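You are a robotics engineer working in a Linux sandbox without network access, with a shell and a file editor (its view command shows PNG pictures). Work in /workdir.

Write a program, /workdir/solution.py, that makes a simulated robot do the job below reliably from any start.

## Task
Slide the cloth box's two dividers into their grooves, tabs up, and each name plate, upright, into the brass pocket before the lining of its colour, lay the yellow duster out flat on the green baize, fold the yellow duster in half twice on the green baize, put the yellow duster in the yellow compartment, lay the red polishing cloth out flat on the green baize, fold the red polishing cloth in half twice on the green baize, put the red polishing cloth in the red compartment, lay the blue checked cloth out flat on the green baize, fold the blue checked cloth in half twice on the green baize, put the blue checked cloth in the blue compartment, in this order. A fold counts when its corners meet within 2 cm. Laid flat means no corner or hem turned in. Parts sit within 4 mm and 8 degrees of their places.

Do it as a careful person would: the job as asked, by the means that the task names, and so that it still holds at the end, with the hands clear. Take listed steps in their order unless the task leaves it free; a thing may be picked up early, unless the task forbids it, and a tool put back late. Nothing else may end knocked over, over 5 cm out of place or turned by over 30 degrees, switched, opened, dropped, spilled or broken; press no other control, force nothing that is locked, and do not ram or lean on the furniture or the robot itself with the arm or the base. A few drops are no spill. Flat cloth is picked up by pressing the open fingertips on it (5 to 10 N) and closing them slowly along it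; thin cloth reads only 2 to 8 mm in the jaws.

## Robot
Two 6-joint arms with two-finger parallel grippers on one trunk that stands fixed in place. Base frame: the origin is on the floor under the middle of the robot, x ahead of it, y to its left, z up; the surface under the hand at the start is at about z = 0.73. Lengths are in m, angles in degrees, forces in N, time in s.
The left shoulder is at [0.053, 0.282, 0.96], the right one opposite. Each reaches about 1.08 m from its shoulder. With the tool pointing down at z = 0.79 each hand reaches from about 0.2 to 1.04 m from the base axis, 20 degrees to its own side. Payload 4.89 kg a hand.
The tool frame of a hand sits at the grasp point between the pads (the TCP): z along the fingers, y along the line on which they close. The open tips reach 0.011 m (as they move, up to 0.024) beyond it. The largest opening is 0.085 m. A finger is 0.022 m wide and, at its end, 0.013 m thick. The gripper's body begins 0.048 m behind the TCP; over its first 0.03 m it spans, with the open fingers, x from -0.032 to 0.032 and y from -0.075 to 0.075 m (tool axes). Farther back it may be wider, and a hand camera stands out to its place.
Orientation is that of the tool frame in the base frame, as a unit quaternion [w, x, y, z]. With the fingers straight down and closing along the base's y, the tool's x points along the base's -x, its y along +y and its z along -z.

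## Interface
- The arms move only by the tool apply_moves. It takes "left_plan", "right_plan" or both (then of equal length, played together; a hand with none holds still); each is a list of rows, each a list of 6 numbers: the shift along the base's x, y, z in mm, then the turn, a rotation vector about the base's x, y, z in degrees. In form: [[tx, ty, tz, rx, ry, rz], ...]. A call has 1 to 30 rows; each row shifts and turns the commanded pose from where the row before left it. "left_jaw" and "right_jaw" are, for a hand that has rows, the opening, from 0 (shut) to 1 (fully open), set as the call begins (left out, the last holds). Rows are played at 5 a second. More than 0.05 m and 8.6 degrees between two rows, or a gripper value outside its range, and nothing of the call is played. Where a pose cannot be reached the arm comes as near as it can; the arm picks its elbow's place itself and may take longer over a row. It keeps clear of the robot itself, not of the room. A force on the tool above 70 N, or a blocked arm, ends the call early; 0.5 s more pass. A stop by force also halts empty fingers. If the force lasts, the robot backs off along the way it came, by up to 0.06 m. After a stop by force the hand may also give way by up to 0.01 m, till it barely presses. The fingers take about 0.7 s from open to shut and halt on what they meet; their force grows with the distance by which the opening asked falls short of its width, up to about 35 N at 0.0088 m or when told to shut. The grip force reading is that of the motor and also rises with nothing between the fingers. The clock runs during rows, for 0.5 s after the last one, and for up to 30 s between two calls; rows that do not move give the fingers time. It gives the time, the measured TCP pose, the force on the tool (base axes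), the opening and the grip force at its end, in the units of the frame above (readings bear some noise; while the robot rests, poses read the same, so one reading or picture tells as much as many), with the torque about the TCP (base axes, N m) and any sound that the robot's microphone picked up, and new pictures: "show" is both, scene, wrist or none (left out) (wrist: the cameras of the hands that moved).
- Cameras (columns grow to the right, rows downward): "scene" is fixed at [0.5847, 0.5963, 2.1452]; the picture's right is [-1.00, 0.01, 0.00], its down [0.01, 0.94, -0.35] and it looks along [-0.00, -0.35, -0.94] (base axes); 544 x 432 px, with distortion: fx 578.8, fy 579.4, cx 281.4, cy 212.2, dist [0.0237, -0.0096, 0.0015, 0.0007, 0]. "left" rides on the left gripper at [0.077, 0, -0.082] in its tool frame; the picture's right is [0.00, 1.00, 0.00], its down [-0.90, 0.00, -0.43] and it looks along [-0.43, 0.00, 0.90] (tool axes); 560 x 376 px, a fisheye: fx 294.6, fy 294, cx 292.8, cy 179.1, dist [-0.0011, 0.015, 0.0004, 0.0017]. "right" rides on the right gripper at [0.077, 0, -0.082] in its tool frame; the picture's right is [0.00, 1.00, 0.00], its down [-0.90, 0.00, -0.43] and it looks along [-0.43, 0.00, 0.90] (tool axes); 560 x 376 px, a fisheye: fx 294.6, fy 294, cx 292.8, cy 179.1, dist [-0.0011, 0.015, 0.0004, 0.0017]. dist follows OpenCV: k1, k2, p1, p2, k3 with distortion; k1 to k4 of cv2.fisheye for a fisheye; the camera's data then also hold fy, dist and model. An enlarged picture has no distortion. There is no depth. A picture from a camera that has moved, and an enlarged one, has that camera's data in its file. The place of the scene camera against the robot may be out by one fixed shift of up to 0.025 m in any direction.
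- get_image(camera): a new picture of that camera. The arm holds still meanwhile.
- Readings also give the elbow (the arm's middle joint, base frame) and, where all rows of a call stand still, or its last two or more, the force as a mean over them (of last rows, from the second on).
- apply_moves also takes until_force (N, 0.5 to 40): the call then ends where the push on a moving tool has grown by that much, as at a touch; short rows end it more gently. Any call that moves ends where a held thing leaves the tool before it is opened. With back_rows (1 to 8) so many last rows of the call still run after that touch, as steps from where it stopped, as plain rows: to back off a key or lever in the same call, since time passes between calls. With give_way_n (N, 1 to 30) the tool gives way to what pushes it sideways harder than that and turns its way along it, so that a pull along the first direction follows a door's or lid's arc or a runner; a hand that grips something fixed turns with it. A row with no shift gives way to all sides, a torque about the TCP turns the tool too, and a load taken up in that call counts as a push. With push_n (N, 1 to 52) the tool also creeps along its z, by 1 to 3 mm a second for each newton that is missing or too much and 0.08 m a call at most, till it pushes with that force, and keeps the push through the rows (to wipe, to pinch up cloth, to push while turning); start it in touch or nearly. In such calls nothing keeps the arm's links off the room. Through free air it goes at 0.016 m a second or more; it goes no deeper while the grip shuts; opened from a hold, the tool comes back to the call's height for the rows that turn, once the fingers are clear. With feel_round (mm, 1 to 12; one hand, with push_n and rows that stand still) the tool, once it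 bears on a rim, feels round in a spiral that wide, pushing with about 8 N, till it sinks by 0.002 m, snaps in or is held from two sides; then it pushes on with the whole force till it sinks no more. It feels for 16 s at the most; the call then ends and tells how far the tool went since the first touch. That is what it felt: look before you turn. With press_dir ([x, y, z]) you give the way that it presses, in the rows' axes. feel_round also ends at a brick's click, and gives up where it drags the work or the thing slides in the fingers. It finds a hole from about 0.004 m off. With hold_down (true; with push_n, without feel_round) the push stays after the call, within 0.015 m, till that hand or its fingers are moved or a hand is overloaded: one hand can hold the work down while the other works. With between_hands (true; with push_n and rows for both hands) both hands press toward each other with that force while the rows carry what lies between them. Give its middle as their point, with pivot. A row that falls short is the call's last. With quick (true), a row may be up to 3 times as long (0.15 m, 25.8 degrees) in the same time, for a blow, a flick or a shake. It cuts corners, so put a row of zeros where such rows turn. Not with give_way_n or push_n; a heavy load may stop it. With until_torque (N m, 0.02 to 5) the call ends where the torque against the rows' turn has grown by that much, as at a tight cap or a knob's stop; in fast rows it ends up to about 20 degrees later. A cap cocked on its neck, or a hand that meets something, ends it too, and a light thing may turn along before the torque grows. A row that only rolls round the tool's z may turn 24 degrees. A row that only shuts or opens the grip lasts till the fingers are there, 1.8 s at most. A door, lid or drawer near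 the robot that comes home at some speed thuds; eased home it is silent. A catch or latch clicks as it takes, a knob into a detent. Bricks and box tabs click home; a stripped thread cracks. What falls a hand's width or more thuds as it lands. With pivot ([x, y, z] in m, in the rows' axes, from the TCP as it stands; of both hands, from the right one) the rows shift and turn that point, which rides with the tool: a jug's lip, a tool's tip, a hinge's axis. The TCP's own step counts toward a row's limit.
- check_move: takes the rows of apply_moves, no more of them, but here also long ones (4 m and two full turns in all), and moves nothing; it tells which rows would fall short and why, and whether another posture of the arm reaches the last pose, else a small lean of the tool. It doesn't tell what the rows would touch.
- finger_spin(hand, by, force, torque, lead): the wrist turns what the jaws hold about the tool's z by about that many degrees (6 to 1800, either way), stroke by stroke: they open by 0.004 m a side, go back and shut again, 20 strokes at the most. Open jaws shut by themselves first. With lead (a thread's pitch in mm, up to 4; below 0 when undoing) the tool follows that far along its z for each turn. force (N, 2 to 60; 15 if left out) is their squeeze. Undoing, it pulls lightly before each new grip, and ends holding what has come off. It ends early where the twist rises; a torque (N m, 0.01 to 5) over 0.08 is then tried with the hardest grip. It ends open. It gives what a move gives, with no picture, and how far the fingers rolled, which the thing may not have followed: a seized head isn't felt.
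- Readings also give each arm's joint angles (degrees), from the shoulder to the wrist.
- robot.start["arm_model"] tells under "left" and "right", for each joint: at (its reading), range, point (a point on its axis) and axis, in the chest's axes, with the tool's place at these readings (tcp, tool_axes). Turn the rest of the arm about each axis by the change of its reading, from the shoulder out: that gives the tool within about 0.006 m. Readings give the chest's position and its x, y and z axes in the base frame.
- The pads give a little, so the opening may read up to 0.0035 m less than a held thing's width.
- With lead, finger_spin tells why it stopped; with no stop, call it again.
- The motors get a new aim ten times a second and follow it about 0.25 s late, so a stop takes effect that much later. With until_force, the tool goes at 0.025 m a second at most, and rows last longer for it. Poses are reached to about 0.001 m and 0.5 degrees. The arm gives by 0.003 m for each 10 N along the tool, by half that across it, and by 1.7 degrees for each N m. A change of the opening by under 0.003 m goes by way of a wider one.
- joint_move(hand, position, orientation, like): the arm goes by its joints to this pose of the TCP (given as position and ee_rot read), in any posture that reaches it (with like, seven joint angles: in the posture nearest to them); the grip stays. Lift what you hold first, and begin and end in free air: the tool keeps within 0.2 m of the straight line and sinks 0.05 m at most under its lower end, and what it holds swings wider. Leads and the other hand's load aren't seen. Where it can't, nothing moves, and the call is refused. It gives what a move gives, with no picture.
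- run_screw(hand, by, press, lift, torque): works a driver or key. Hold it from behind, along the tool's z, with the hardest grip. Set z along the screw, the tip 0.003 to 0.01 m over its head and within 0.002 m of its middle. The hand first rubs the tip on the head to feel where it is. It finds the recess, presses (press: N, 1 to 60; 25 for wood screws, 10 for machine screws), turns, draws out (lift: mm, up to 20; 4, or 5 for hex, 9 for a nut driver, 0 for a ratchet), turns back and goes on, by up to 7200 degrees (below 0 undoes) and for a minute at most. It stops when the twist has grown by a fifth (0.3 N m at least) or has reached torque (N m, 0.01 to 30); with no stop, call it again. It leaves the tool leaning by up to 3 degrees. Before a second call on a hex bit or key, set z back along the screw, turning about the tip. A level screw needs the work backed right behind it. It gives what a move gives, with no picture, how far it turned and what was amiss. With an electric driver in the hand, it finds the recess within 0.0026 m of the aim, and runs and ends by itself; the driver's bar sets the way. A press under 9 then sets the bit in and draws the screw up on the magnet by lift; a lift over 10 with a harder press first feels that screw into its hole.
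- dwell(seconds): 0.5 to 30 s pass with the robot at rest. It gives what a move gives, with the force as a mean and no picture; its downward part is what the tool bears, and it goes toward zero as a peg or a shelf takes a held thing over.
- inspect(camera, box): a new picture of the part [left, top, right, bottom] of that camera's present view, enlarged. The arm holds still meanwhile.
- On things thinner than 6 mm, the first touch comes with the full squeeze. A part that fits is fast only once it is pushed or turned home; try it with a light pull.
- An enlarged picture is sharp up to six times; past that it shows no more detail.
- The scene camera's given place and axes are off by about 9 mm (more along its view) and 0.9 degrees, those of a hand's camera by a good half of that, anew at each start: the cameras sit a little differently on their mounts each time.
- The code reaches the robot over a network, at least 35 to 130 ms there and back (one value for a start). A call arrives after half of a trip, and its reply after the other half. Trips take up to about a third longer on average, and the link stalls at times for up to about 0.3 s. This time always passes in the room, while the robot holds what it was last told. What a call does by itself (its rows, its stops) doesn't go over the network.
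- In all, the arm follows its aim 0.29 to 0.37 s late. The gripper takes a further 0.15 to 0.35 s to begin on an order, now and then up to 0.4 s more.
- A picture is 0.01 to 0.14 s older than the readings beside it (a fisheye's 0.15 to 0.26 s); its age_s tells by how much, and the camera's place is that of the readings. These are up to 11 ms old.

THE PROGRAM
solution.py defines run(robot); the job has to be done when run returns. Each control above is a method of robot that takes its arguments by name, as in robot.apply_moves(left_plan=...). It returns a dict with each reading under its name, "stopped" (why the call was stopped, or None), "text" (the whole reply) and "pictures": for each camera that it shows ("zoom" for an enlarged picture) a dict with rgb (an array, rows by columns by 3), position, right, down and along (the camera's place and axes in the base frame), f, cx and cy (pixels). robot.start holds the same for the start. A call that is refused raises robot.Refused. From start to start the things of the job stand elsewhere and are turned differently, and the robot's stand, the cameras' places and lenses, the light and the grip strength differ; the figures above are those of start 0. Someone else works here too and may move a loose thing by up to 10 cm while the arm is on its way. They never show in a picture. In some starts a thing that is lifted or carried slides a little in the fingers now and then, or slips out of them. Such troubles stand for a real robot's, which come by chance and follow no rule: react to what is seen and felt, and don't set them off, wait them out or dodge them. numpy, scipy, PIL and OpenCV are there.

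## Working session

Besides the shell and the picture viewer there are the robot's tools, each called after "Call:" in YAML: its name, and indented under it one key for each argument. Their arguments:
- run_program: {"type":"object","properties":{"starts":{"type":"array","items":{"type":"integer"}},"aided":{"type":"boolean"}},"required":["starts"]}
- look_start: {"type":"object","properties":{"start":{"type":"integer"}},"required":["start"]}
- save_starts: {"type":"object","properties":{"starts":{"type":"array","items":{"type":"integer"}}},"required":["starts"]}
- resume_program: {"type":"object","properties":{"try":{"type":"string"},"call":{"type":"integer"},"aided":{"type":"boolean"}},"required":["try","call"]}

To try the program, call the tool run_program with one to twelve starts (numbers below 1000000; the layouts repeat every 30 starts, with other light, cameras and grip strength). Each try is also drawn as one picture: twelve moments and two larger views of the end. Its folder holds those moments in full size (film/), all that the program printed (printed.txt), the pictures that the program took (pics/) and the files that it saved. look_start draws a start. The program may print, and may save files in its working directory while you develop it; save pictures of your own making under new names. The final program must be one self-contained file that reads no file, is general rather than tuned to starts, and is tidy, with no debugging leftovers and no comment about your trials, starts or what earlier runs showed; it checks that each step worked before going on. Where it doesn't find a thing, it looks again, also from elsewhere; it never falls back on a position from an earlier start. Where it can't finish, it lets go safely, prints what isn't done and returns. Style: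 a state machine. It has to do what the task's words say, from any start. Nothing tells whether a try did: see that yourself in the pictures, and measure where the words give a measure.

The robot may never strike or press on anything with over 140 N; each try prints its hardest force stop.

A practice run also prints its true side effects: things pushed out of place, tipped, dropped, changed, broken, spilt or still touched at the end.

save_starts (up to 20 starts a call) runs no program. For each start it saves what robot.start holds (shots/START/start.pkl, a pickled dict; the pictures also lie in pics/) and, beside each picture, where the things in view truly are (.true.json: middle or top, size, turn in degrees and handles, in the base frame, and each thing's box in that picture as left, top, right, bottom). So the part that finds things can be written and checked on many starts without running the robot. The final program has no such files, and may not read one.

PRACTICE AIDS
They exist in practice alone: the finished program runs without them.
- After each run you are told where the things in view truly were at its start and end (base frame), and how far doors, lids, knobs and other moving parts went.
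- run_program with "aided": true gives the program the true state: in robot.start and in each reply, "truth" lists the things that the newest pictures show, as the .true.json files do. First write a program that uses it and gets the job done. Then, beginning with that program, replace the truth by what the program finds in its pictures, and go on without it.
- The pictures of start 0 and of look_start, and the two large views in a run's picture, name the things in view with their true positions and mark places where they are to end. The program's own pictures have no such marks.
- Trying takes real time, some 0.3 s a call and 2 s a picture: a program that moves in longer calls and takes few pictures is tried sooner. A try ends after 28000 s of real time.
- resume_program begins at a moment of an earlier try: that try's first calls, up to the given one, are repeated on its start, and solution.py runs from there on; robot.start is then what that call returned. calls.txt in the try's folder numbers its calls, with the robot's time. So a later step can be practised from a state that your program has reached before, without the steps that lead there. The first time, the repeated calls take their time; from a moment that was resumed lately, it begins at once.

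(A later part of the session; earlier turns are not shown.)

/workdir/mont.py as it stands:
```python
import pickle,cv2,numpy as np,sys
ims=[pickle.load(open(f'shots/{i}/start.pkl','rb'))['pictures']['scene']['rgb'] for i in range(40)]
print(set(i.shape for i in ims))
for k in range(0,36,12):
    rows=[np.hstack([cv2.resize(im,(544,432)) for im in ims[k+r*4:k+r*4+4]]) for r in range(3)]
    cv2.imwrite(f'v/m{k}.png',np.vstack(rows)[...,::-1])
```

```bash
cd /workdir; for d in runs/038_start*; do echo "== ${d##*start}"; grep -h "carry\|GAP3\|grip scoop\|GAP2\|BUG" $d/log.txt | awk '{c=$1; $1=$2=$3=""; print c,$0}' | grep -B3 -A0 GAP3 | grep -v '^--' | cut -c1-110 | awk '{printf "%s | ", $0} /GAP3/{print ""}' | sed 's/   */ /g' | cut -c1-330; done; cd dev; python3 t_box4.py 0 99 330 0.001 038
```

```text
== 0
[c254 carry Q< left 90 57 [-10. -20. -10. -10.] [-0.7247 -0.6891] | [c258 carry Q< left 90 57 [-10. -20. -10. -10.] [-0.7251 -0.6887] | [c266 grip scoop 0.0066 | [c275 GAP3 0.0556 [0.0209 0.0515] [0.1471 0.153 ] 0.014048960000000006 | 
[c549 carry T> right 90 14 [ 6. -0. 6. -0.] [ 0.8796 -1.1074] | [c553 carry T> right 90 14 [ 6. -0. 6. -0.] [ 0.8825 -1.1051] | [c561 grip scoop 0.0084 | [c570 GAP3 0.0052 [-0.003 -0.0043] [0.1428 0.1518] 0.019217280000000003 | 
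== 17
[c287 carry T> right -90 14 [12. -0. 12. -0.] [0.9118 1.0811] | [c291 carry T> right -90 14 [12. 0. 12. 0.] [0.9155 1.0779] | [c299 grip scoop 0.0066 | [c308 GAP3 0.0022 [0.0022 0.0004] [0.1421 0.148 ] 0.019651200000000008 | 
[c489 carry T> right -90 16 [12. 0. 12. 0.] [0.9158 1.0777] | [c493 carry T> right -90 16 [12. -0. 12. -0.] [0.9124 1.0805] | [c502 grip scoop 0.0049 | [c511 GAP3 0.0006 [0.0005 0.0004] [0.1448 0.1454] 0.019840959999999908 | 
== 19
[c310 carry T> left -90 28 [12. -0. 12. -0.] [0.8968 1.0935] | [c314 carry T> left -90 28 [12. -0. 12. -0.] [0.8928 1.0968] | [c323 grip scoop 0.0075 | [c332 GAP3 0.0311 [-0.0293 0.0061] [0.1468 0.1491] 0.017637120000000006 | 
[c457 carry T> left -90 28 [12. -0. 12. -0.] [0.8975 1.0929] | [c461 carry T> left -90 28 [12. 0. 12. 0.] [0.8933 1.0964] | [c469 grip scoop 0.0062 | [c478 GAP3 0.0066 [-0.0064 -0.0013] [0.146 0.1472] 0.018298879999999997 | 
== 21
[c372 carry Q< left 90 5 [-10. -20. -10. -0.] [-0.6709 0.7415] | [c376 carry Q< left 90 3 [-10. -10. -10. -0.] [-0.6699 0.7425] | [c383 grip scoop 0.004 | [c392 GAP3 0.0165 [0.0162 0.0031] [0.1413 0.1524] 0.018822719999999925 | 
== 26
[c233 carry T> right -90 14 [12. 0. 12. 0.] [0.9603 1.0382] | [c237 carry T> right -90 14 [12. -0. 12. -0.] [0.9529 1.045 ] | [c244 grip scoop 0.0062 | [c253 GAP3 0.034 [-0.0069 -0.0052] [0.151 0.172] 0.020784959999999984 | 
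[c563 carry T> right -90 14 [12. -0. 12. -0.] [0.9583 1.04 ] | [c567 carry T> right -90 14 [12. -0. 12. -0.] [0.9536 1.0443] | [c574 grip scoop 0.008 | [c583 GAP3 0.0028 [ 0.0001 -0.0028] [0.1439 0.1493] 0.02043104000000001 | 
== 3
[c216 carry T> left 90 17 [12. 0. 12. 0.] [ 0.9084 -1.0839] | [c220 carry T> left 90 17 [12. -0. 12. -0.] [ 0.9058 -1.0861] | [c227 grip scoop 0.0072 | [c236 GAP3 0.0105 [-0.0098 -0.0029] [0.1425 0.1468] 0.01915135999999995 | 
== 4
[c262 carry T> right 90 13 [ 6. -0. 6. -0.] [ 0.8941 -1.0957] | [c266 carry T> right 90 13 [ 6. -0. 6. -0.] [ 0.8966 -1.0936] | [c274 grip scoop 0.0027 | [c283 GAP3 0.0189 [-0.0173 -0.0027] [0.1471 0.1765] 0.015652800000000043 | 
[c434 carry T> right 90 13 [ 6. -0. 6. -0.] [ 0.8925 -1.097 ] | [c438 carry T> right 90 13 [6. 0. 6. 0.] [ 0.896 -1.0942] | [c446 grip scoop 0.0035 | [c455 GAP3 0.0014 [-0.0008 -0.0011] [0.1435 0.1439] 0.016840960000000044 | 
== 65
[c178 carry Q< right 90 3 [-10. 0. -10. 0.] [-0.6869 0.7267] | [c182 carry Q< right 90 7 [-10. -10. -10. -0.] [-0.6904 0.7234] | [c189 grip scoop 0.0032 | [c198 GAP3 0.03 [0.0179 0.005 ] [0.1458 0.1493] 0.018050880000000047 | 
[c495 carry T> right 90 9 [ 6. -0. 6. -0.] [ 0.8772 -1.1093] | [c503 grip scoop 0.0106 | [c516 grip scoop 0.0089 | [c525 GAP3 0.005 [-0.0023 -0.0017] [0.14 0.1495] 0.017343360000000016 | 
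== 7
== 74
[c444 carry T> right -90 9 [6. 0. 6. 0.] [0.921 1.0732] | [c448 carry T> right -90 9 [6. 0. 6. 0.] [0.9161 1.0774] | [c455 grip scoop 0.0039 | [c464 GAP3 0.0137 [-0.0123 -0.0061] [0.1451 0.1458] 0.018633920000000137 | 
== 80
[c241 carry Q< left -90 6 [-10. -10. -10. 0.] [-0.7243 -0.6895] | [c245 carry Q< left -90 6 [-10. -10. -10. 0.] [-0.7197 -0.6943] | [c253 grip scoop 0.0032 | [c262 GAP3 0.0601 [0.0232 0.0199] [0.1559 0.1693] 0.014199679999999961 | 
[c511 carry T> left -90 13 [6. 0. 6. 0.] [0.9271 1.0679] | [c515 carry T> left -90 15 [6. 0. 6. 0.] [0.92 1.074] | [c522 grip scoop 0.0068 | [c531 GAP3 0.0146 [ 0.009 -0.0086] [0.144 0.151] 0.020124480000000014 | 
== 9
[c241 carry Q< right 90 7 [-10. -20. -10. -0.] [-0.7049 0.7093] | [c245 carry Q< right 90 7 [-10. -20. -10. 0.] [-0.7056 0.7086] | [c254 grip scoop 0.0044 | [c263 GAP3 0.016 [0.0148 0.005 ] [0.1436 0.1462] 0.019318399999999986 | 
[c430 grip scoop 0.0112 | [c443 grip scoop 0.0119 | [c456 grip scoop 0.0025 | [c465 GAP3 0.0084 [-0.0061 -0.0057] [0.131 0.156] 0.017318399999999907 | 
19
```

View /workdir/v/a.png

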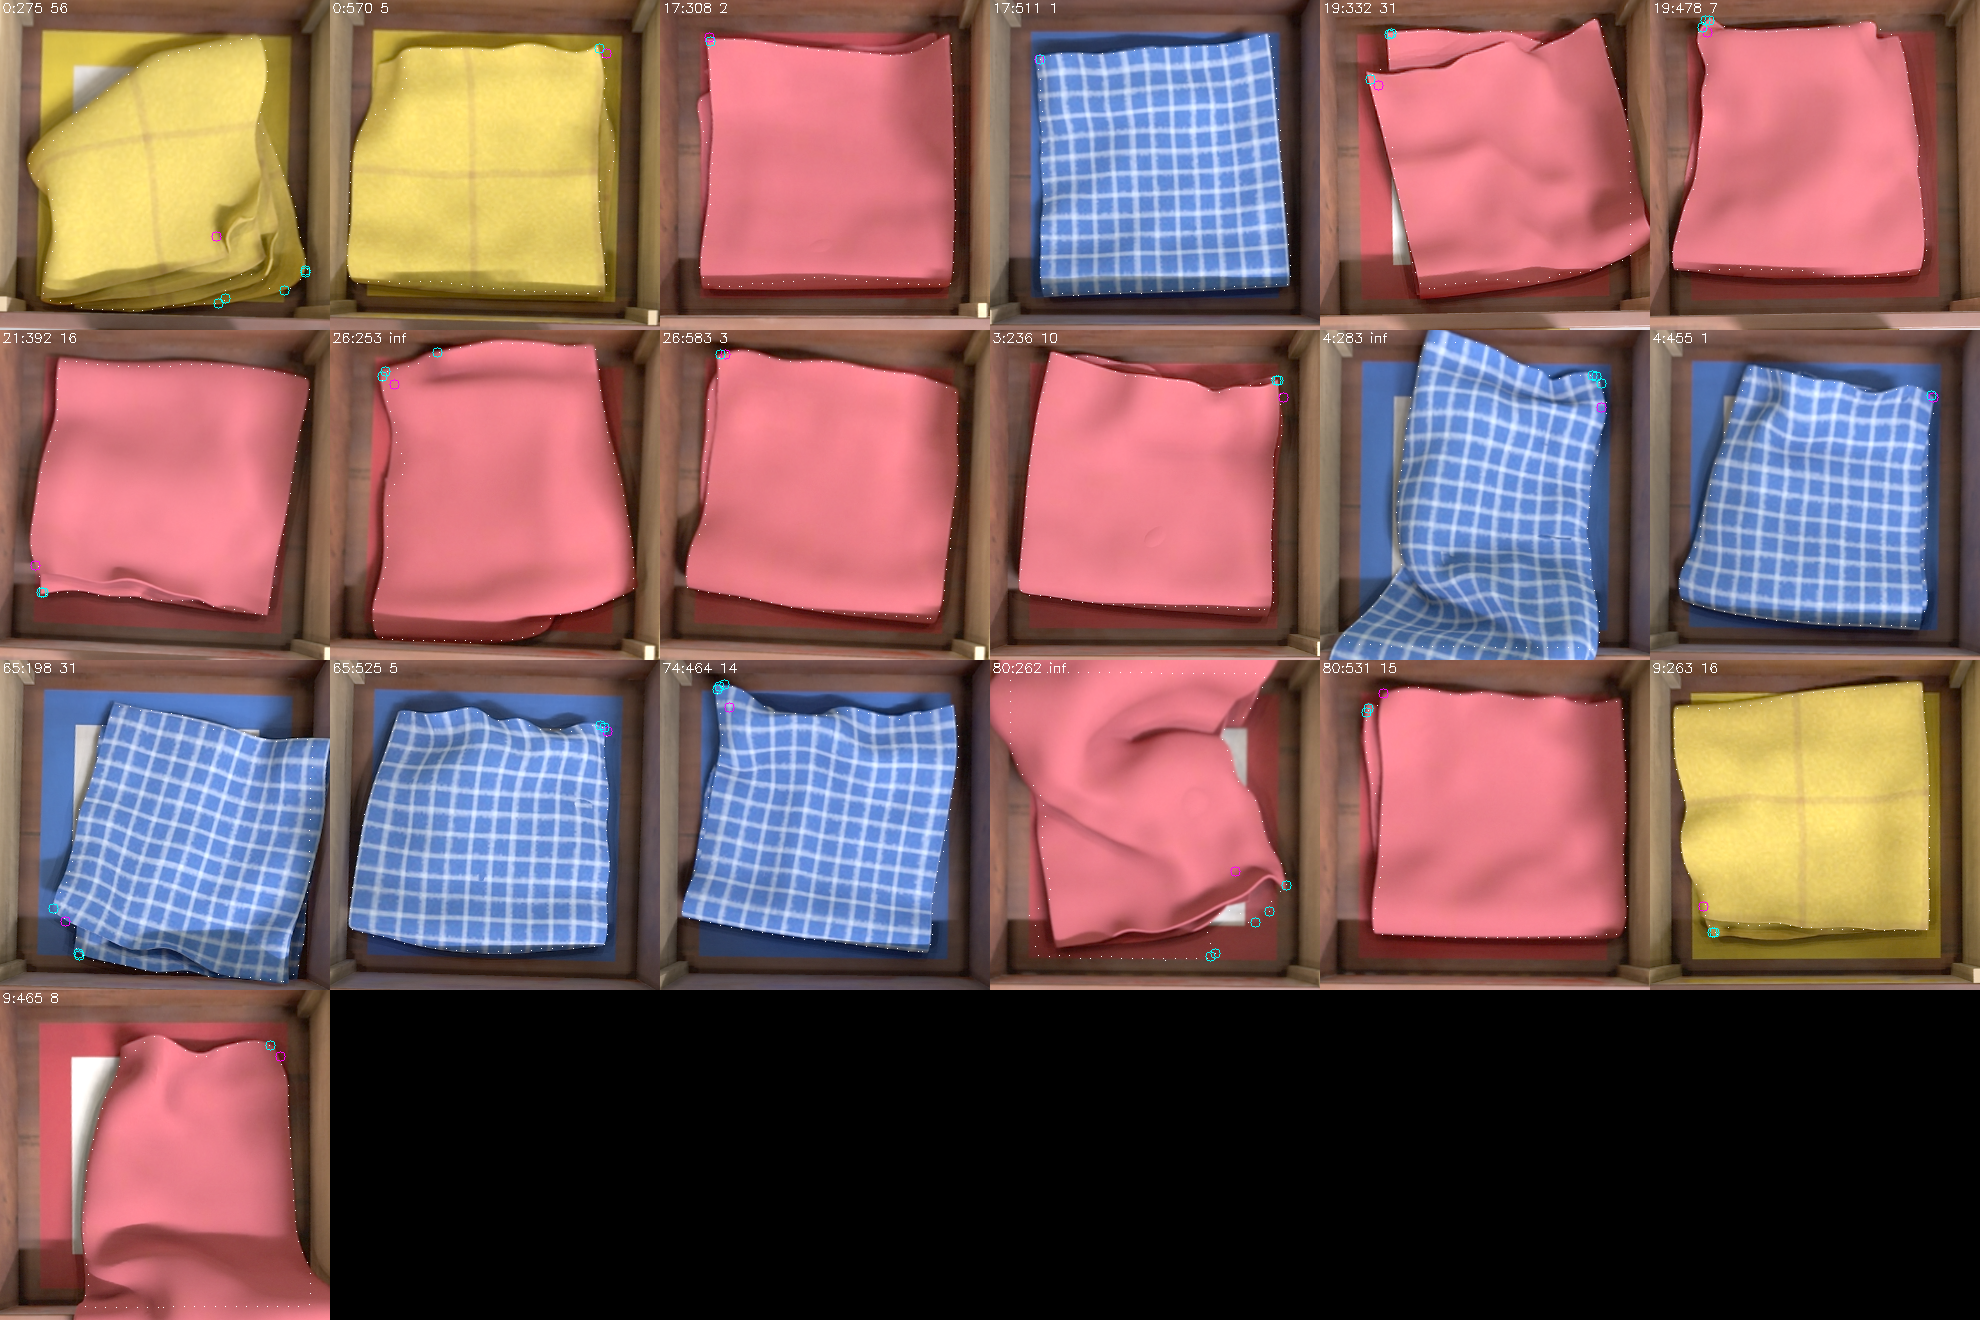

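```bash
cd /workdir; python3 dev/budget.py 038 2>&1 | tail -22 | cut -c1-200; for s in 17 3 21; do echo "== $s"; grep -n -B7 -A1 "did not get where" runs/038_start$s/log.txt | cut -c1-260; done; grep -h "grip scoop" runs/03[678]_*/log.txt | wc -l
```

```text
SPREAD 4349 186
FOLD_TWICE 919 26
FETCH 856 32
STOW 788 19
FOLD_ONCE 662 24
INSERT 552 34
TAKE 483 33
CHECK_STRIP 301 27
CHECK_PACKET 298 23
PRESS 257 33
SURVEY 121 12
RECOVER 64 15
blue 14 10 to near 131 then 74 [20, 30, 31, 60, 101, 101, 195, 204]
red 11 11 to near 108 then 56 [32, 33, 53, 61, 62, 65, 119, 194]
yellow 7 3 to near 203 then 256 [0, 0, 0, 0, 0, 87, 682]
CHECK_PACKET 4 1 to near 82 then 0 [0, 0, 0, 0]
CHECK_STOWED 6 6 to near 166 then 62 [0, 31, 33, 87, 101, 119]
CHECK_STRIP 1 1 to near 120 then 0 [0]
fresh 21 16 to near 120 then 110 [61, 62, 65, 101, 194, 195, 204, 682]
== 17
449-[c318 t484 r1340]   mv  L2 [ 0.6154 -0.38    0.7576] F[0.3, 0.3, 9.3] T[-0.09, 0.11, 0.03] w21.7 {'push_n': 7} 
450-[c319 t486 r1349]   mv  L2 [ 0.6122 -0.3837  0.7583] F[0.2, -1.3, 8.1] T[-0.04, 0.05, 0.0] w8.9 {'push_n': 7} 
451-[c320 t488 r1358]   mv  L2 [ 0.6085 -0.3878  0.7582] F[1.8, 0.6, 6.3] T[0.0, -0.02, 0.0] w2.8 {'push_n': 7} 
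452-[c321 t489 r1365]   mv  L2 [ 0.6088 -0.3866  0.8126] F[0.3, -0.2, -0.6] T[0.0, -0.03, 0.04] w2.8  
453-[c321 t489 r1365] draw off left plate block 5
454-[c322 t491 r1372]   mv  R3 [ 0.5627 -0.5244  0.8702] F[0.2, -0.8, 0.0] T[0.02, 0.02, 0.01] w0.1 errr[ 0.8 -0.2 -4.1] {'quick': True} 
455-[c323 t493 r1379]   mv  R6 [ 0.5669 -0.5266  0.8218] F[-1.1, -0.8, 10.6] T[0.03, -0.02, 0.0] w0.1 errr[ 5.  -2.4 43.5]  ['stopped in row 6 (right hand): the force on the tool passed its limit at 90 N (the readings are from after the stop); the commanded po
456:[c323 t493 r1379] TROUBLE FETCH the right hand did not get where it was sent
457-[c323 t493 r1379] STATE RECOVER blue checked cloth
== 3
525-[c362 t571 r1974]   mv  L2 [0.4418 0.4299 0.7555] F[0.37, 0.59, 4.6] T[-0.14, -0.02, -0.02] w44.3 {'push_n': 7} 
526-[c363 t573 r1988]   mv  L2 [0.4395 0.4248 0.7565] F[0.0, 0.9, 12.5] T[-0.17, 0.01, -0.04] w32.4 {'push_n': 7} 
527-[c364 t574 r2002]   mv  L2 [0.4372 0.4206 0.7577] F[1.1, 1.5, 9.2] T[-0.11, -0.06, -0.02] w23.1 {'push_n': 7} 
528-[c365 t576 r2014]   mv  L2 [0.4344 0.416  0.7586] F[1.2, 3.9, 8.3] T[0.0, -0.07, 0.02] w11.6 {'push_n': 7} 
529-[c366 t577 r2028]   mv  L2 [0.4318 0.4112 0.7593] F[1.4, 3.2, 7.9] T[0.09, -0.09, 0.0] w4.4 {'push_n': 7} 
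530-[c367 t579 r2047]   mv  L2 [0.431  0.4088 0.8037] F[1.3, 1.3, 2.0] T[-0.04, 0.0, 0.06] w4.2  ['stopped in row 2 (left hand): the force on the tool passed its limit at 70 N (the readings are from after the stop); the commanded pose is now the measured one']
531-[c368 t582 r2091]   mv  L25 [0.4423 0.4754 1.1199] F[-0.2, -0.4, 0.1] T[0.05, -0.01, 0.0] w4.2 errl[ -5.4 285.3 349.7]  ['stopped in row 12 (left hand): the force on the tool passed its limit at 70 N (the readings are from after the stop); the commanded po
532:[c368 t582 r2091] TROUBLE SPREAD the left hand did not get where it was sent
533-[c368 t582 r2091] STATE RECOVER blue checked cloth
== 21
680-[c471 t688 r2107] open? 0.0713 [0.2732 0.2582 0.2786 0.2653] [0.0018 0.0036 0.0031 0.0035] 0.0208 [-0.0088 -0.0272]
681-[c471 t688 r2108] check every row is in reach
682-[c471 t688 r2108] hold hem [ 0.4885  0.0262  0.     92.4354  0.2324  0.    ] False
683-[c472 t690 r2110]   mv  L4 [0.4767 0.1443 0.848 ] F[0.7, -0.3, 0.8] T[0.01, 0.0, 0.02] w44.3 R4 [ 0.5016 -0.089   0.8444] F[-0.3, -0.6, 0.4] T[0.01, 0.02, 0.0] w44.2 errl[-6.9  2.   5.9] errr[8.1 0.9 2.3] {'quick': True} 
684-[c473 t692 r2114]   mv  L5 [0.4885 0.1424 0.7524] F[0.7, 1.5, 16.1] T[-0.04, -0.31, 0.04] w46.1 R5 [ 0.4887 -0.0928  0.7532] F[-0.5, 0.3, 6.4] T[-0.06, -0.16, -0.01] w44.7 errl[ 4.9  0.1 -0.2] errr[-4.8 -2.9  0.6]  
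685-[c474 t694 r2123]   mv  L2 [0.4888 0.1417 0.7553] F[2.3, -0.42, 8.3] T[0.01, -0.13, 0.0] w1.8 R2 [ 0.4897 -0.0922  0.7569] F[3.27, 0.1, 8.6] T[0.04, -0.13, -0.04] w3.7 {'push_n': 7} 
686-[c475 t695 r2130]   mv  L5 [0.4863 0.1442 0.784 ] F[3.9, -0.3, -3.6] T[-0.02, 0.37, 0.01] w1.8 R5 [ 0.4959 -0.0941  0.7841] F[3.6, -0.7, -3.6] T[0.1, 0.36, -0.02] w0.1 errl[   2.3   11.9 -170.5] errr[   2.9  -14.2 -170.4]  ['stopped in row 3 (right hand): 
687:[c475 t695 r2130] TROUBLE SPREAD the left hand did not get where it was sent
688-[c475 t695 r2130] STATE RECOVER blue checked cloth
282
```

```bash
cd /workdir; for s in 7 74 26; do echo "== $s"; grep -h "STATE\|GAP\|hold \|\] ear\|FLAT\|TROUBLE" runs/038_start$s/log.txt | awk '{t=$2; k=$4; if(k=="STATE"){ if($5!="SPREAD") printf " %s(%s)",$5,t} else if(k=="hold") printf " %s",$5; else if(k=="ear") printf " e"; else if(k ~ /GAP/) printf " %s=%s",k,$5; else printf " %s",k}'; echo; done | cut -c1-1300
```

```text
== 7
 SURVEY(t0) NEXT(t10) TAKE(t10) INSERT(t25) PRESS(t42) NEXT(t50) TAKE(t50) INSERT(t63) PRESS(t80) NEXT(t87) FETCH(t87) leg hem hem hem hem hem hem hem side hem flaw e hem side flaw hem hem TROUBLE RECOVER(t625) hem hem e e hem e hem e side flaw
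== 74
 SURVEY(t0) NEXT(t10) TAKE(t10) INSERT(t25) PRESS(t40) NEXT(t48) TAKE(t48) INSERT(t61) PRESS(t79) NEXT(t86) FETCH(t86) leg span span hem hem hem hem hem hem hem e FLAT FOLD_ONCE(t417) CHECK_STRIP(t446) GAP1=0.0101 GAP1=0.0082 FOLD_TWICE(t458) CHECK_PACKET(t487) GAP2=0.0766 FETCH(t490) leg hem FLAT FOLD_ONCE(t572) CHECK_STRIP(t600) GAP1=0.009 GAP1=0.0045 FOLD_TWICE(t612) CHECK_PACKET(t643) GAP2=0.0143 GAP2=0.0065 STOW(t657) CHECK_STOWED(t695) GAP3=0.0137 NEXT(t697) FETCH(t697)
== 26
 SURVEY(t0) NEXT(t10) TAKE(t10) INSERT(t25) PRESS(t42) NEXT(t49) TAKE(t49) INSERT(t62) PRESS(t78) NEXT(t86) FETCH(t86) span leg hem hem FLAT FOLD_ONCE(t225) CHECK_STRIP(t252) GAP1=0.0221 GAP1=0.0089 FOLD_TWICE(t264) CHECK_PACKET(t330) GAP2=0.0177 GAP2=0.0091 STOW(t343) CHECK_STOWED(t382) GAP3=0.034 TROUBLE RECOVER(t384) FETCH(t389) span leg hem hem hem FLAT FOLD_ONCE(t574) CHECK_STRIP(t604) GAP1=0.0336 GAP1=0.0289 GAP1=0.0263 GAP1=0.025 leg hem hem hem FLAT FOLD_ONCE(t757) CHECK_STRIP(t787) GAP1=0.0064 FOLD_TWICE(t789) CHECK_PACKET(t838) GAP2=0.0095 GAP2=0.0095 STOW(t852) CHECK_STOWED(t890) GAP3=0.0028
```

```bash
cd /workdir; sed -n 455,470p runs/038_start17/log.txt | cut -c1-420; echo; sed -n 517,524p runs/038_start3/log.txt | cut -c1-200; sed -n 534,540p runs/038_start3/log.txt | cut -c1-300; sed -n 686p runs/038_start21/log.txt | cut -c230-500; grep "open?" runs/038_start7/log.txt | cut -c1-130; python3 dev/mont.py 8 250 250 $(ls runs/038_start7/dbg/*yellow*.jpg runs/038_start7/dbg/*ear*.jpg | sort | head -32); ls runs/038_start7/dbg | head -5; cat dev/mont.py | head -12; sed -n 120,160p src/c_table.py
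```

```text
[c323 t493 r1379]   mv  R6 [ 0.5669 -0.5266  0.8218] F[-1.1, -0.8, 10.6] T[0.03, -0.02, 0.0] w0.1 errr[ 5.  -2.4 43.5]  ['stopped in row 6 (right hand): the force on the tool passed its limit at 90 N (the readings are from after the stop); the commanded pose is now the measured one']
[c323 t493 r1379] TROUBLE FETCH the right hand did not get where it was sent
[c323 t493 r1379] STATE RECOVER blue checked cloth
[c324 t495 r1389]   mv  L1 [ 0.6087 -0.3869  0.8126] F[0.17, 0.16, -0.06] T[-0.01, 0.0, -0.03] w30.0 R1 [ 0.5667 -0.5265  0.8217] F[-0.01, -0.3, 2.07] T[0.01, -0.01, -0.01] w30.2  
[c325 t496 r1389]   mv  L1 [ 0.6097 -0.388   0.8543] F[0.6, -0.1, 0.5] T[-0.01, -0.03, -0.03] w30.0 errl[ 1.  -1.1 -0.7]  
[c326 t497 r1390]   mv  R1 [ 0.5654 -0.5287  0.8527] F[-1.0, 0.4, 0.1] T[0.01, -0.02, 0.01] w30.2 errr[-1.5 -2.1 -2.3]  
[c326 t497 r1390] check every row is in reach
[c327 t498 r1391]   mv  L2 [ 0.6073 -0.3448  0.8541] F[-0.2, 0.5, -1.3] T[-0.01, 0.02, 0.0] w30.0 errl[-2.2  3.  -0.1]  
[c327 t498 r1391] STATE FETCH blue checked cloth
[c327 t498 r1392] check every row is in reach
[c328 t502 r1395]   mv  L13 [0.5434 0.5012 0.9796] F[-0.33, 1.3, 0.17] T[-0.01, -0.01, 0.01] w30.0 R13 [ 0.5755 -0.4737  0.9851] F[-0.17, -0.13, 0.21] T[0.02, 0.0, 0.01] w84.8 errl[ 5.7  1.3 -0.4] errr[-0.6  0.1  0.6] {'quick': True} 
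[c329 t502 r1397]   look right
[c330 t504 r1398]   mv  R4 [ 0.5776 -0.3343  0.9804] F[-0.2, 0.92, -0.24] T[0.01, 0.01, 0.04] w84.8 errr[ 1.5 -0.5 -4.1] {'quick': True} 
[c331 t504 r1401]   look right
[c332 t506 r1402]   mv  R5 [ 0.7049 -0.3731  0.854 ] F[-0.6, 0.4, 1.4] T[0.0, 0.0, -0.03] w44.5 errr[0.7 0.8 0.9] {'quick': True} 
[c333 t507 r1405]   mv  R3 [ 0.7052 -0.3719  0.7768] F[0.3, -0.2, -0.4] T[0.0, 0.0, 0.0] w44.5 errr[ 1.   2.  -1.3]  

[c357 t562 r1927]   look right
[c357 t562 r1927] fit cloth box True [0.2836 0.2071 0.0032] [169.  80.] 0.57 0.77 None
[c357 t562 r1927] open? 0.0102 [0.0977 0.1674 0.006  0.1788] [0.0221 0.0044 0.0009 0.    ] 0.0227 [-0.0181 -0.0662]
[c357 t562 r1929] check every row is in reach
[c358 t565 r1940]   mv  R10 [ 0.4463 -0.5146  0.9815] F[-0.5, 0.4, 0.1] T[0.03, -0.01, -0.01] w85.2 L10 [0.4423 0.4281 0.8542] F[-0.2, -0.1, -0.2] T[-0.04, -0.02, -0.05] w44.3 errr[-2.2  0.3  1.3] err
[c359 t567 r1948]   mv  L3 [0.4423 0.4287 0.779 ] F[0.5, 0.6, 0.0] T[0.01, -0.06, -0.01] w44.3 errl[ 0.9 -1.9  0.7]  
[c360 t569 r1961]   mv  L7 [0.4423 0.4296 0.7566] F[-0.2, -0.4, 1.2] T[-0.03, 0.01, -0.02] w44.3 {'until_force': 4} ["stopped in row 7 (left hand): the force on the tool changed by as much as was aske
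[c361 t570 r1968]   mv  L2 [0.4422 0.4296 0.7561] F[-0.19, 0.35, 2.37] T[-0.07, 0.0, -0.06] w44.3 {'push_n': 7} 
[c369 t583 r2116]   mv  R1 [ 0.4463 -0.5147  0.9816] F[0.36, -0.36, 0.13] T[-0.02, 0.01, 0.0] w29.5  
[c370 t584 r2127]   mv  R1 [ 0.4463 -0.5147  0.9816] F[-0.07, 0.01, -0.07] T[0.01, 0.01, 0.0] w29.5 errr[0. 0. 0.]  
[c371 t588 r2187]   mv  L16 [0.4482 0.1908 0.7696] F[0.1, 0.8, 0.8] T[-0.03, 0.0, -0.04] w4.2 errl[ 0.5  0.7 -0.6]  
[c372 t590 r2203]   mv  L1 [0.448  0.1908 0.7694] F[-0.21, -0.4, 0.31] T[-0.06, -0.14, 0.05] w20.1  
[c373 t590 r2216]   mv  L1 [0.4482 0.1608 0.7689] F[-0.4, 1.1, -1.3] T[-0.02, -0.03, 0.03] w20.1  
[c374 t592 r2218]   mv  L2 [0.4491 0.162  0.8495] F[0.5, 0.0, -0.5] T[0.0, 0.03, -0.01] w20.1  
[c374 t592 r2218] STATE SPREAD blue checked cloth
ped in row 3 (right hand): the held thing left the tool; the commanded pose is now the measured one']
[c82 t120 r240] open? 0.042 [0.2464 0.165  0.1985 0.2351] [0.0084 0.0126 0.004  0.012 ] 0.0133 [0.0081 0.004 ]
[c95 t140 r312] open? 0.0602 [0.2426 0.266  0.1917 0.2744] [0.0129 0.0037 0.0058 0.0027] 0.0207 [0.0348 0.0244]
[c114 t172 r419] open? 0.0622 [0.2633 0.2695 0.2028 0.2746] [0.0035 0.0037 0.0083 0.0019] 0.0083 [-0.0009  0.0115]
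[c132 t201 r503] open? 0.0728 [0.2756 0.2681 0.277  0.2735] [0.0034 0.0053 0.0028 0.0058] 0.0136 [ 0.0119 -0.0362]
[c151 t234 r595] open? 0.0706 [0.2604 0.2685 0.2605 0.2705] [0.0046 0.0023 0.0035 0.0016] 0.004 [ 0.0071 -0.0304]
[c171 t266 r681] open? 0.0724 [0.2599 0.2682 0.2777 0.2765] [0.0053 0.0011 0.0054 0.0045] 0.0097 [ 0.0175 -0.0232]
[c190 t298 r782] open? 0.0699 [0.2603 0.2639 0.258  0.2697] [0.0021 0.0041 0.     0.0036] 0.0037 [ 0.0081 -0.0354]
[c209 t329 r873] open? 0.0712 [0.2609 0.2701 0.2671 0.2737] [0.0024 0.0023 0.0035 0.0041] 0.0094 [ 0.0038 -0.0317]
[c228 t359 r962] open? 0.0712 [0.2664 0.2686 0.2739 0.275 ] [0.0006 0.0032 0.0055 0.0031] 0.0075 [ 0.0216 -0.0167]
[c247 t391 r1060] open? 0.0726 [0.2824 0.2611 0.2798 0.2741] [0.0043 0.0055 0.0031 0.0026] 0.0116 [ 0.0235 -0.0359]
[c265 t424 r1148] open? 0.0704 [0.2603 0.2676 0.2653 0.2733] [0.0018 0.0018 0.003  0.0027] 0.0048 [ 0.0079 -0.0346]
[c284 t456 r1240] open? 0.071 [0.2706 0.2533 0.278  0.2742] [0.0024 0.0168 0.0015 0.0057] 0.0122 [ 0.0159 -0.0374]
[c305 t486 r1314] open? 0.0719 [0.2713 0.2561 0.2761 0.2709] [0.0008 0.0146 0.0029 0.0013] 0.0106 [-0.0017 -0.0271]
[c323 t515 r1415] open? 0.0721 [0.269  0.2691 0.274  0.2682] [0.0117 0.0028 0.0059 0.0021] 0.0099 [ 0.0204 -0.0121]
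[c343 t548 r1525] open? 0.0711 [0.2677 0.2607 0.2657 0.2757] [0.0032 0.0028 0.002  0.0104] 0.0085 [ 0.0074 -0.0301]
[c361 t581 r1640] open? 0.0697 [0.2716 0.2607 0.2691 0.2607] [0.     0.0022 0.001  0.005 ] 0.0072 [ 0.0168 -0.0409]
[c380 t614 r1753] open? 0.072 [0.2691 0.2679 0.2771 0.2728] [0.001  0.0068 0.0051 0.0068] 0.0097 [ 0.0139 -0.021 ]
[c390 t632 r1804] open? 0.0693 [0.255  0.2742 0.2516 0.2634] [0.0014 0.0059 0.0023 0.    ] 0.0048 [ 0.006 -0.025]
[c412 t667 r1916] open? 0.0718 [0.2622 0.2627 0.2769 0.2755] [0.0053 0.0014 0.0089 0.0017] 0.008 [ 0.0069 -0.0311]
[c431 t698 r2028] open? 0.0721 [0.2702 0.2684 0.2731 0.2727] [0.     0.0081 0.0011 0.008 ] 0.0107 [ 0.0061 -0.035 ]
[c446 t721 r2084] open? 0.0732 [0.2739 0.2728 0.2755 0.269 ] [0.     0.0078 0.003  0.008 ] 0.0085 [-0.0058 -0.0242]
[c465 t748 r2157] open? 0.0733 [0.2727 0.2715 0.2765 0.2693] [0.     0.0086 0.0034 0.0033] 0.0087 [ 0.0008 -0.0291]
[c485 t780 r2263] open? 0.0726 [0.2747 0.2662 0.2719 0.2726] [0.0022 0.0051 0.0074 0.0006] 0.0099 [ 0.0114 -0.0374]
[c499 t800 r2310] open? 0.0737 [0.2729 0.2701 0.274  0.2715] [0.0028 0.0035 0.0072 0.    ] 0.0078 [-0.0038 -0.0217]
[c518 t831 r2410] open? 0.0713 [0.2634 0.2682 0.2735 0.2749] [0.0013 0.0032 0.0026 0.0082] 0.0103 [ 0.0075 -0.0327]
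[c532 t851 r2460] open? 0.0705 [0.2646 0.2712 0.2751 0.2734] [0.0013 0.0031 0.0024 0.0078] 0.0105 [ 0.0284 -0.0231]
[c551 t883 r2570] open? 0.0695 [0.261  0.266  0.2701 0.2702] [0.0089 0.0013 0.0106 0.001 ] 0.0096 [ 0.0054 -0.0256]
0016_001_over.jpg
0023_002_hover.jpg
0042_003_over.jpg
0049_004_hover.jpg
0066_005_heap.jpg
import sys,cv2,numpy as np,re
"""mont.py cols w h files : each picture fitted into a w x h tile, with start and call"""
cols,w,h=map(int,sys.argv[1:4]); T=[]
key=lambda f:(int(re.search(r'start(\d+)',f).group(1)),f)
for f in sorted(sys.argv[4:],key=key):
    im=cv2.imread(f); s=min(w/im.shape[1],h/im.shape[0]); im=cv2.resize(im,None,fx=s,fy=s,interpolation=cv2.INTER_AREA); t=np.zeros((h,w,3),np.uint8); im=im[:h,:w]; t[:im.shape[0],:im.shape[1]]=im
    n=f"{key(f)[0]}:{f.split('/')[-1].split('_')[0].lstrip('0')}"
    cv2.putText(t,n,(2,12),0,0.42,(0,0,0),3); cv2.putText(t,n,(2,12),0,0.42,(255,255,255),1); T.append(t)
while len(T)%cols: T.append(0*T[0])
cv2.imwrite('/workdir/v/a.png',np.vstack([np.hstack(T[i:i+cols]) for i in range(0,len(T),cols)]))

    def supports(self, points, margin):
        """Which of these points are over the table, at least so far from its edges."""
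        (low, high), points = self.bounds, np.asarray(points)[..., :2]
        return np.all((points > low + margin) & (points < high - margin), axis=-1)

    def find_baize(self):
        body = self.body
        views = [View(camera, picture) for camera, picture in body.robot.start["pictures"].items()]
        middle = green_middle(views)
        for sideways in (0.12, 0.12, -0.2):
            if middle is not None:
                break
            body.shift({hand: [0, sideways * SIDE[hand], 0] for hand in HANDS})
            views += [body.look(camera) for camera in HANDS + ("scene",)]
            middle = green_middle(views[-3:])
            middle = green_middle(views) if middle is None else middle
        if middle is None:
            raise Trouble("the green baize was not found")
        self.middle, self.level = middle, NOMINAL_LEVEL

    def survey(self):
        """Find the baize, calibrate both hand cameras on it, and feel the table's height."""
        body = self.body
        self.find_baize()
        views = []
        for hand in HANDS:
            poses = [body.viewpoint(hand, self.at(0, 0), distance, yaw * SIDE[hand], 17, lean)
                     for yaw, distance, lean in ((70, 0.30, 0), (0, 0.27, 14), (-70, 0.30, 0), (0, 0.37, 0))]
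            self.make_way(hand, *poses)
            for pose in poses:
                self.send({hand: pose}, rest=2)
                views.append(body.look(hand))
        for hand in HANDS:
            self.balance(hand, [view for view in views if view.camera == hand])
        baize, _ = calibrate(views, self.middle, self.level, 0.02)
        self.middle, self.level = baize.p[:2], baize.p[2]
        hand = "right" if body.reaches("right", Pose(self.at(0, -0.1, 0.1), pointing())) else "left"
        self.level = self.feel_level(hand)
        baize, mounts = calibrate(views, self.middle, self.level, 1e-6)
        self.middle = baize.p[:2]
```

View /workdir/v/a.png

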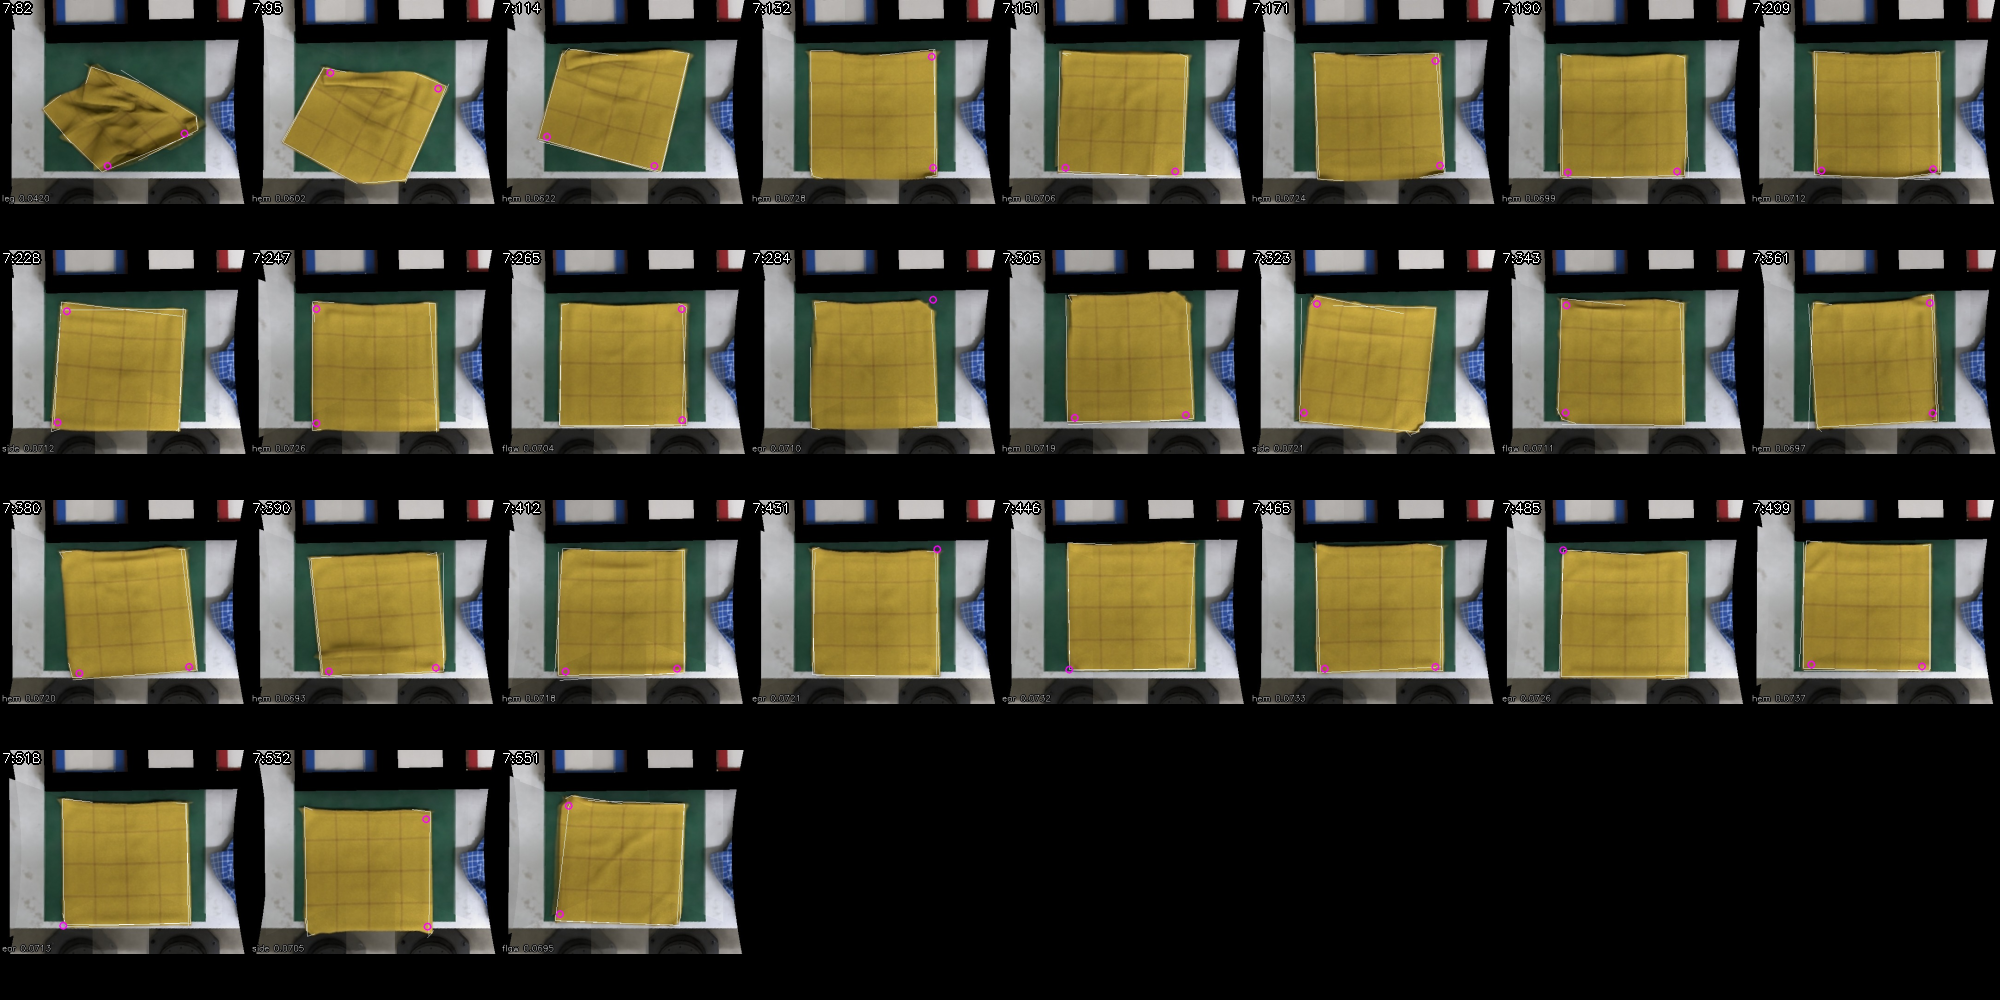

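```bash
cd /workdir; for d in runs/03[0-8]_start*; do s=${d##*start}; l=$((s%30)); if [ $l = 7 -o $l = 16 -o $l = 28 ]; then echo "$d looks $(grep -c 'open?' $d/log.txt) flats $(grep -c '\] FLAT' $d/log.txt)"; fi; done; sed -n '/c171 t266/,/c190 t298/p' runs/038_start7/log.txt | grep -v "look\|fit\|check" | cut -c1-190; cat dev/boxmove.py | head -20
```

```text
runs/033_start16 looks 4 flats 1
runs/036_start106 looks 64 flats 6
runs/036_start118 looks 74 flats 4
runs/036_start97 looks 67 flats 2
runs/038_start7 looks 27 flats 0
[c171 t266 r681] open? 0.0724 [0.2599 0.2682 0.2777 0.2765] [0.0053 0.0011 0.0054 0.0045] 0.0097 [ 0.0175 -0.0232]
[c171 t266 r682] hold hem [ 0.6416 -0.0957  0.      2.5268  0.2263  0.    ] False
[c172 t269 r684]   mv  L7 [ 0.7557 -0.09    0.8432] F[-0.3, -0.1, 0.2] T[0.0, -0.01, -0.02] w44.2 R7 [ 0.5304 -0.1009  0.8453] F[0.7, -0.1, -0.9] T[-0.01, 0.0, 0.01] w44.3 errl[1.1 0.7 1.1] 
[c173 t270 r686]   mv  L4 [ 0.7529 -0.0881  0.7543] F[-0.4, 0.2, -0.6] T[-0.04, -0.05, -0.01] w44.2 R4 [ 0.5288 -0.1009  0.7541] F[0.4, -0.3, -0.1] T[0.02, 0.04, 0.04] w44.3 errl[-1.7  2.6  
[c174 t271 r689]   mv  L2 [ 0.7526 -0.0886  0.7532] F[-0.94, 0.31, 5.37] T[0.26, 0.04, 0.0] w45.0 R2 [ 0.5287 -0.1003  0.7533] F[-0.34, -0.6, 4.96] T[0.17, 0.03, -0.01] w44.9 {'push_n': 7} 
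[c175 t273 r696]   mv  L2 [ 0.7534 -0.0883  0.7559] F[-0.5, -0.6, 1.5] T[-0.02, -0.02, 0.03] w2.4 R2 [ 0.5292 -0.1004  0.7561] F[0.5, 1.1, 1.6] T[0.03, 0.03, -0.05] w2.5 {'push_n': 7} ['stop
[c176 t275 r704]   mv  L5 [ 0.7477 -0.0929  0.9562] F[0.5, 0.2, 0.1] T[0.01, 0.02, 0.01] w2.4 R5 [ 0.5382 -0.099   0.9552] F[0.0, -0.4, 0.6] T[0.0, 0.04, 0.01] w2.5 errl[ 3.1 -1.8  1.7] errr
[c177 t278 r718]   mv  L14 [0.5557 0.1463 1.0451] F[-0.61, 0.53, -0.06] T[0.01, 0.04, -0.06] w2.4 R14 [ 0.5577 -0.0647  1.0424] F[-0.28, 0.18, -0.07] T[-0.03, -0.04, -0.05] w2.5 errl[-1.2  2
[c178 t280 r722]   mv  L20 [0.5557 0.1558 1.044 ] F[-0.4, -1.8, 0.2] T[-0.06, -0.03, 0.0] w2.4 R20 [ 0.5585 -0.0739  1.043 ] F[0.2, 2.6, -0.2] T[0.02, -0.03, -0.02] w2.5 {'until_force': 2} [
[c178 t280 r722] taut 0.2262760611346774 0.2236812507956051
[c179 t284 r739]   mv  L14 [0.7442 0.1534 0.7606] F[-0.1, 0.4, 0.5] T[-0.01, 0.01, -0.04] w2.4 R14 [ 0.7487 -0.069   0.764 ] F[0.4, 0.0, 0.0] T[-0.01, 0.0, -0.06] w2.5 errl[-4.7  1.1 -3.9] e
[c180 t285 r744]   mv  L1 [0.7441 0.1533 0.7605] F[0.14, 0.0, -0.31] T[0.0, 0.0, -0.01] w18.5 R1 [ 0.7487 -0.0691  0.7639] F[-0.05, 0.06, -0.09] T[-0.01, 0.02, 0.0] w18.3  
[c181 t287 r747]   mv  L5 [0.7673 0.1522 0.8008] F[-0.5, 0.3, 0.0] T[0.02, -0.01, -0.01] w18.5 R5 [ 0.7674 -0.0729  0.7965] F[-0.2, -0.1, 0.2] T[-0.02, -0.01, -0.03] w18.3 errl[ 2.7 -0.1  2.
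[c182 t289 r749]   mv  L6 [0.7343 0.1526 0.7885] F[-0.1, 0.0, -1.1] T[0.01, -0.05, 0.0] w0.0 R6 [ 0.736  -0.0712  0.7887] F[0.7, 0.8, 0.0] T[0.0, -0.04, 0.03] w0.1 errl[-0.6  0.3 -1. ] errr[
[c183 t290 r752]   mv  L3 [0.735  0.1508 0.7568] F[0.5, -0.4, 1.0] T[0.01, 0.02, 0.01] w0.0 R3 [ 0.7344 -0.0716  0.7567] F[-0.7, 0.1, -0.1] T[-0.02, 0.01, -0.02] w0.1 errl[ 0.1 -1.5  1.8] er
[c184 t291 r757]   mv  L2 [0.735  0.151  0.7555] F[-0.93, 0.26, 4.92] T[0.02, 0.01, 0.01] w0.0 R2 [ 0.7345 -0.0716  0.7555] F[-1.04, -0.37, 6.26] T[-0.06, 0.05, -0.03] w0.1 {'push_n': 7} 
[c185 t293 r765]   mv  L2 [0.7409 0.15   0.7559] F[-3.3, 1.2, 8.2] T[0.05, 0.12, 0.03] w10.3 R2 [ 0.7405 -0.0712  0.7557] F[-3.6, -1.5, 8.3] T[-0.03, 0.09, 0.03] w9.6 {'push_n': 7} 
[c186 t295 r771]   mv  L2 [0.7476 0.15   0.7556] F[0.0, 0.0, 6.5] T[-0.02, 0.03, 0.0] w23.2 R2 [ 0.7456 -0.0713  0.7557] F[-2.9, 0.1, 6.2] T[-0.01, 0.09, -0.02] w23.5 {'push_n': 7} 
[c187 t296 r775]   mv  L1 [0.7439 0.1507 0.7909] F[-0.9, -0.6, 0.6] T[0.02, -0.02, 0.02] w22.6 R1 [ 0.7451 -0.0714  0.7915] F[-0.4, 0.1, 0.1] T[0.0, -0.03, -0.02] w23.0  
[c187 t296 r775] STATE SPREAD yellow duster
[c188 t298 r777]   mv  L6 [0.6683 0.1365 1.0246] F[-0.88, -0.05, 0.75] T[-0.01, 0.03, -0.02] w85.0 R6 [ 0.6712 -0.0571  1.0281] F[-1.03, 0.01, 0.82] T[-0.05, 0.0, -0.01] w85.3 errl[1.4 1.  0
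import sys,re,glob,numpy as np
for d in sorted(glob.glob(f'/workdir/runs/{sys.argv[1]}_start*')):
    L=open(d+'/log.txt').read().split('\n'); last=None; since=[]; out=[]
    for l in L:
        m=re.search(r"\[c(\d+).*fit cloth box True \[(.*?)\]",l)
        if m:
            n=np.array(m.group(2).split(),float)
            if np.hypot(*n[:2])>3.5 and last: out.append(f"c{last}-{m.group(1)} {np.round(n[:2]).astype(int)} {'/'.join(since)}")
            last=m.group(1); since=[]
        elif 'fit cloth box False' in l: since.append('lost')
        elif '] hold ' in l: since.append(l.split()[4])
        elif 'STATE' in l and l.split()[4] not in('SPREAD','NEXT'): since.append(l.split()[4])
        elif 'GAP' in l: since.append('gap')
    print(d.split('start')[1],'; '.join(out))
```

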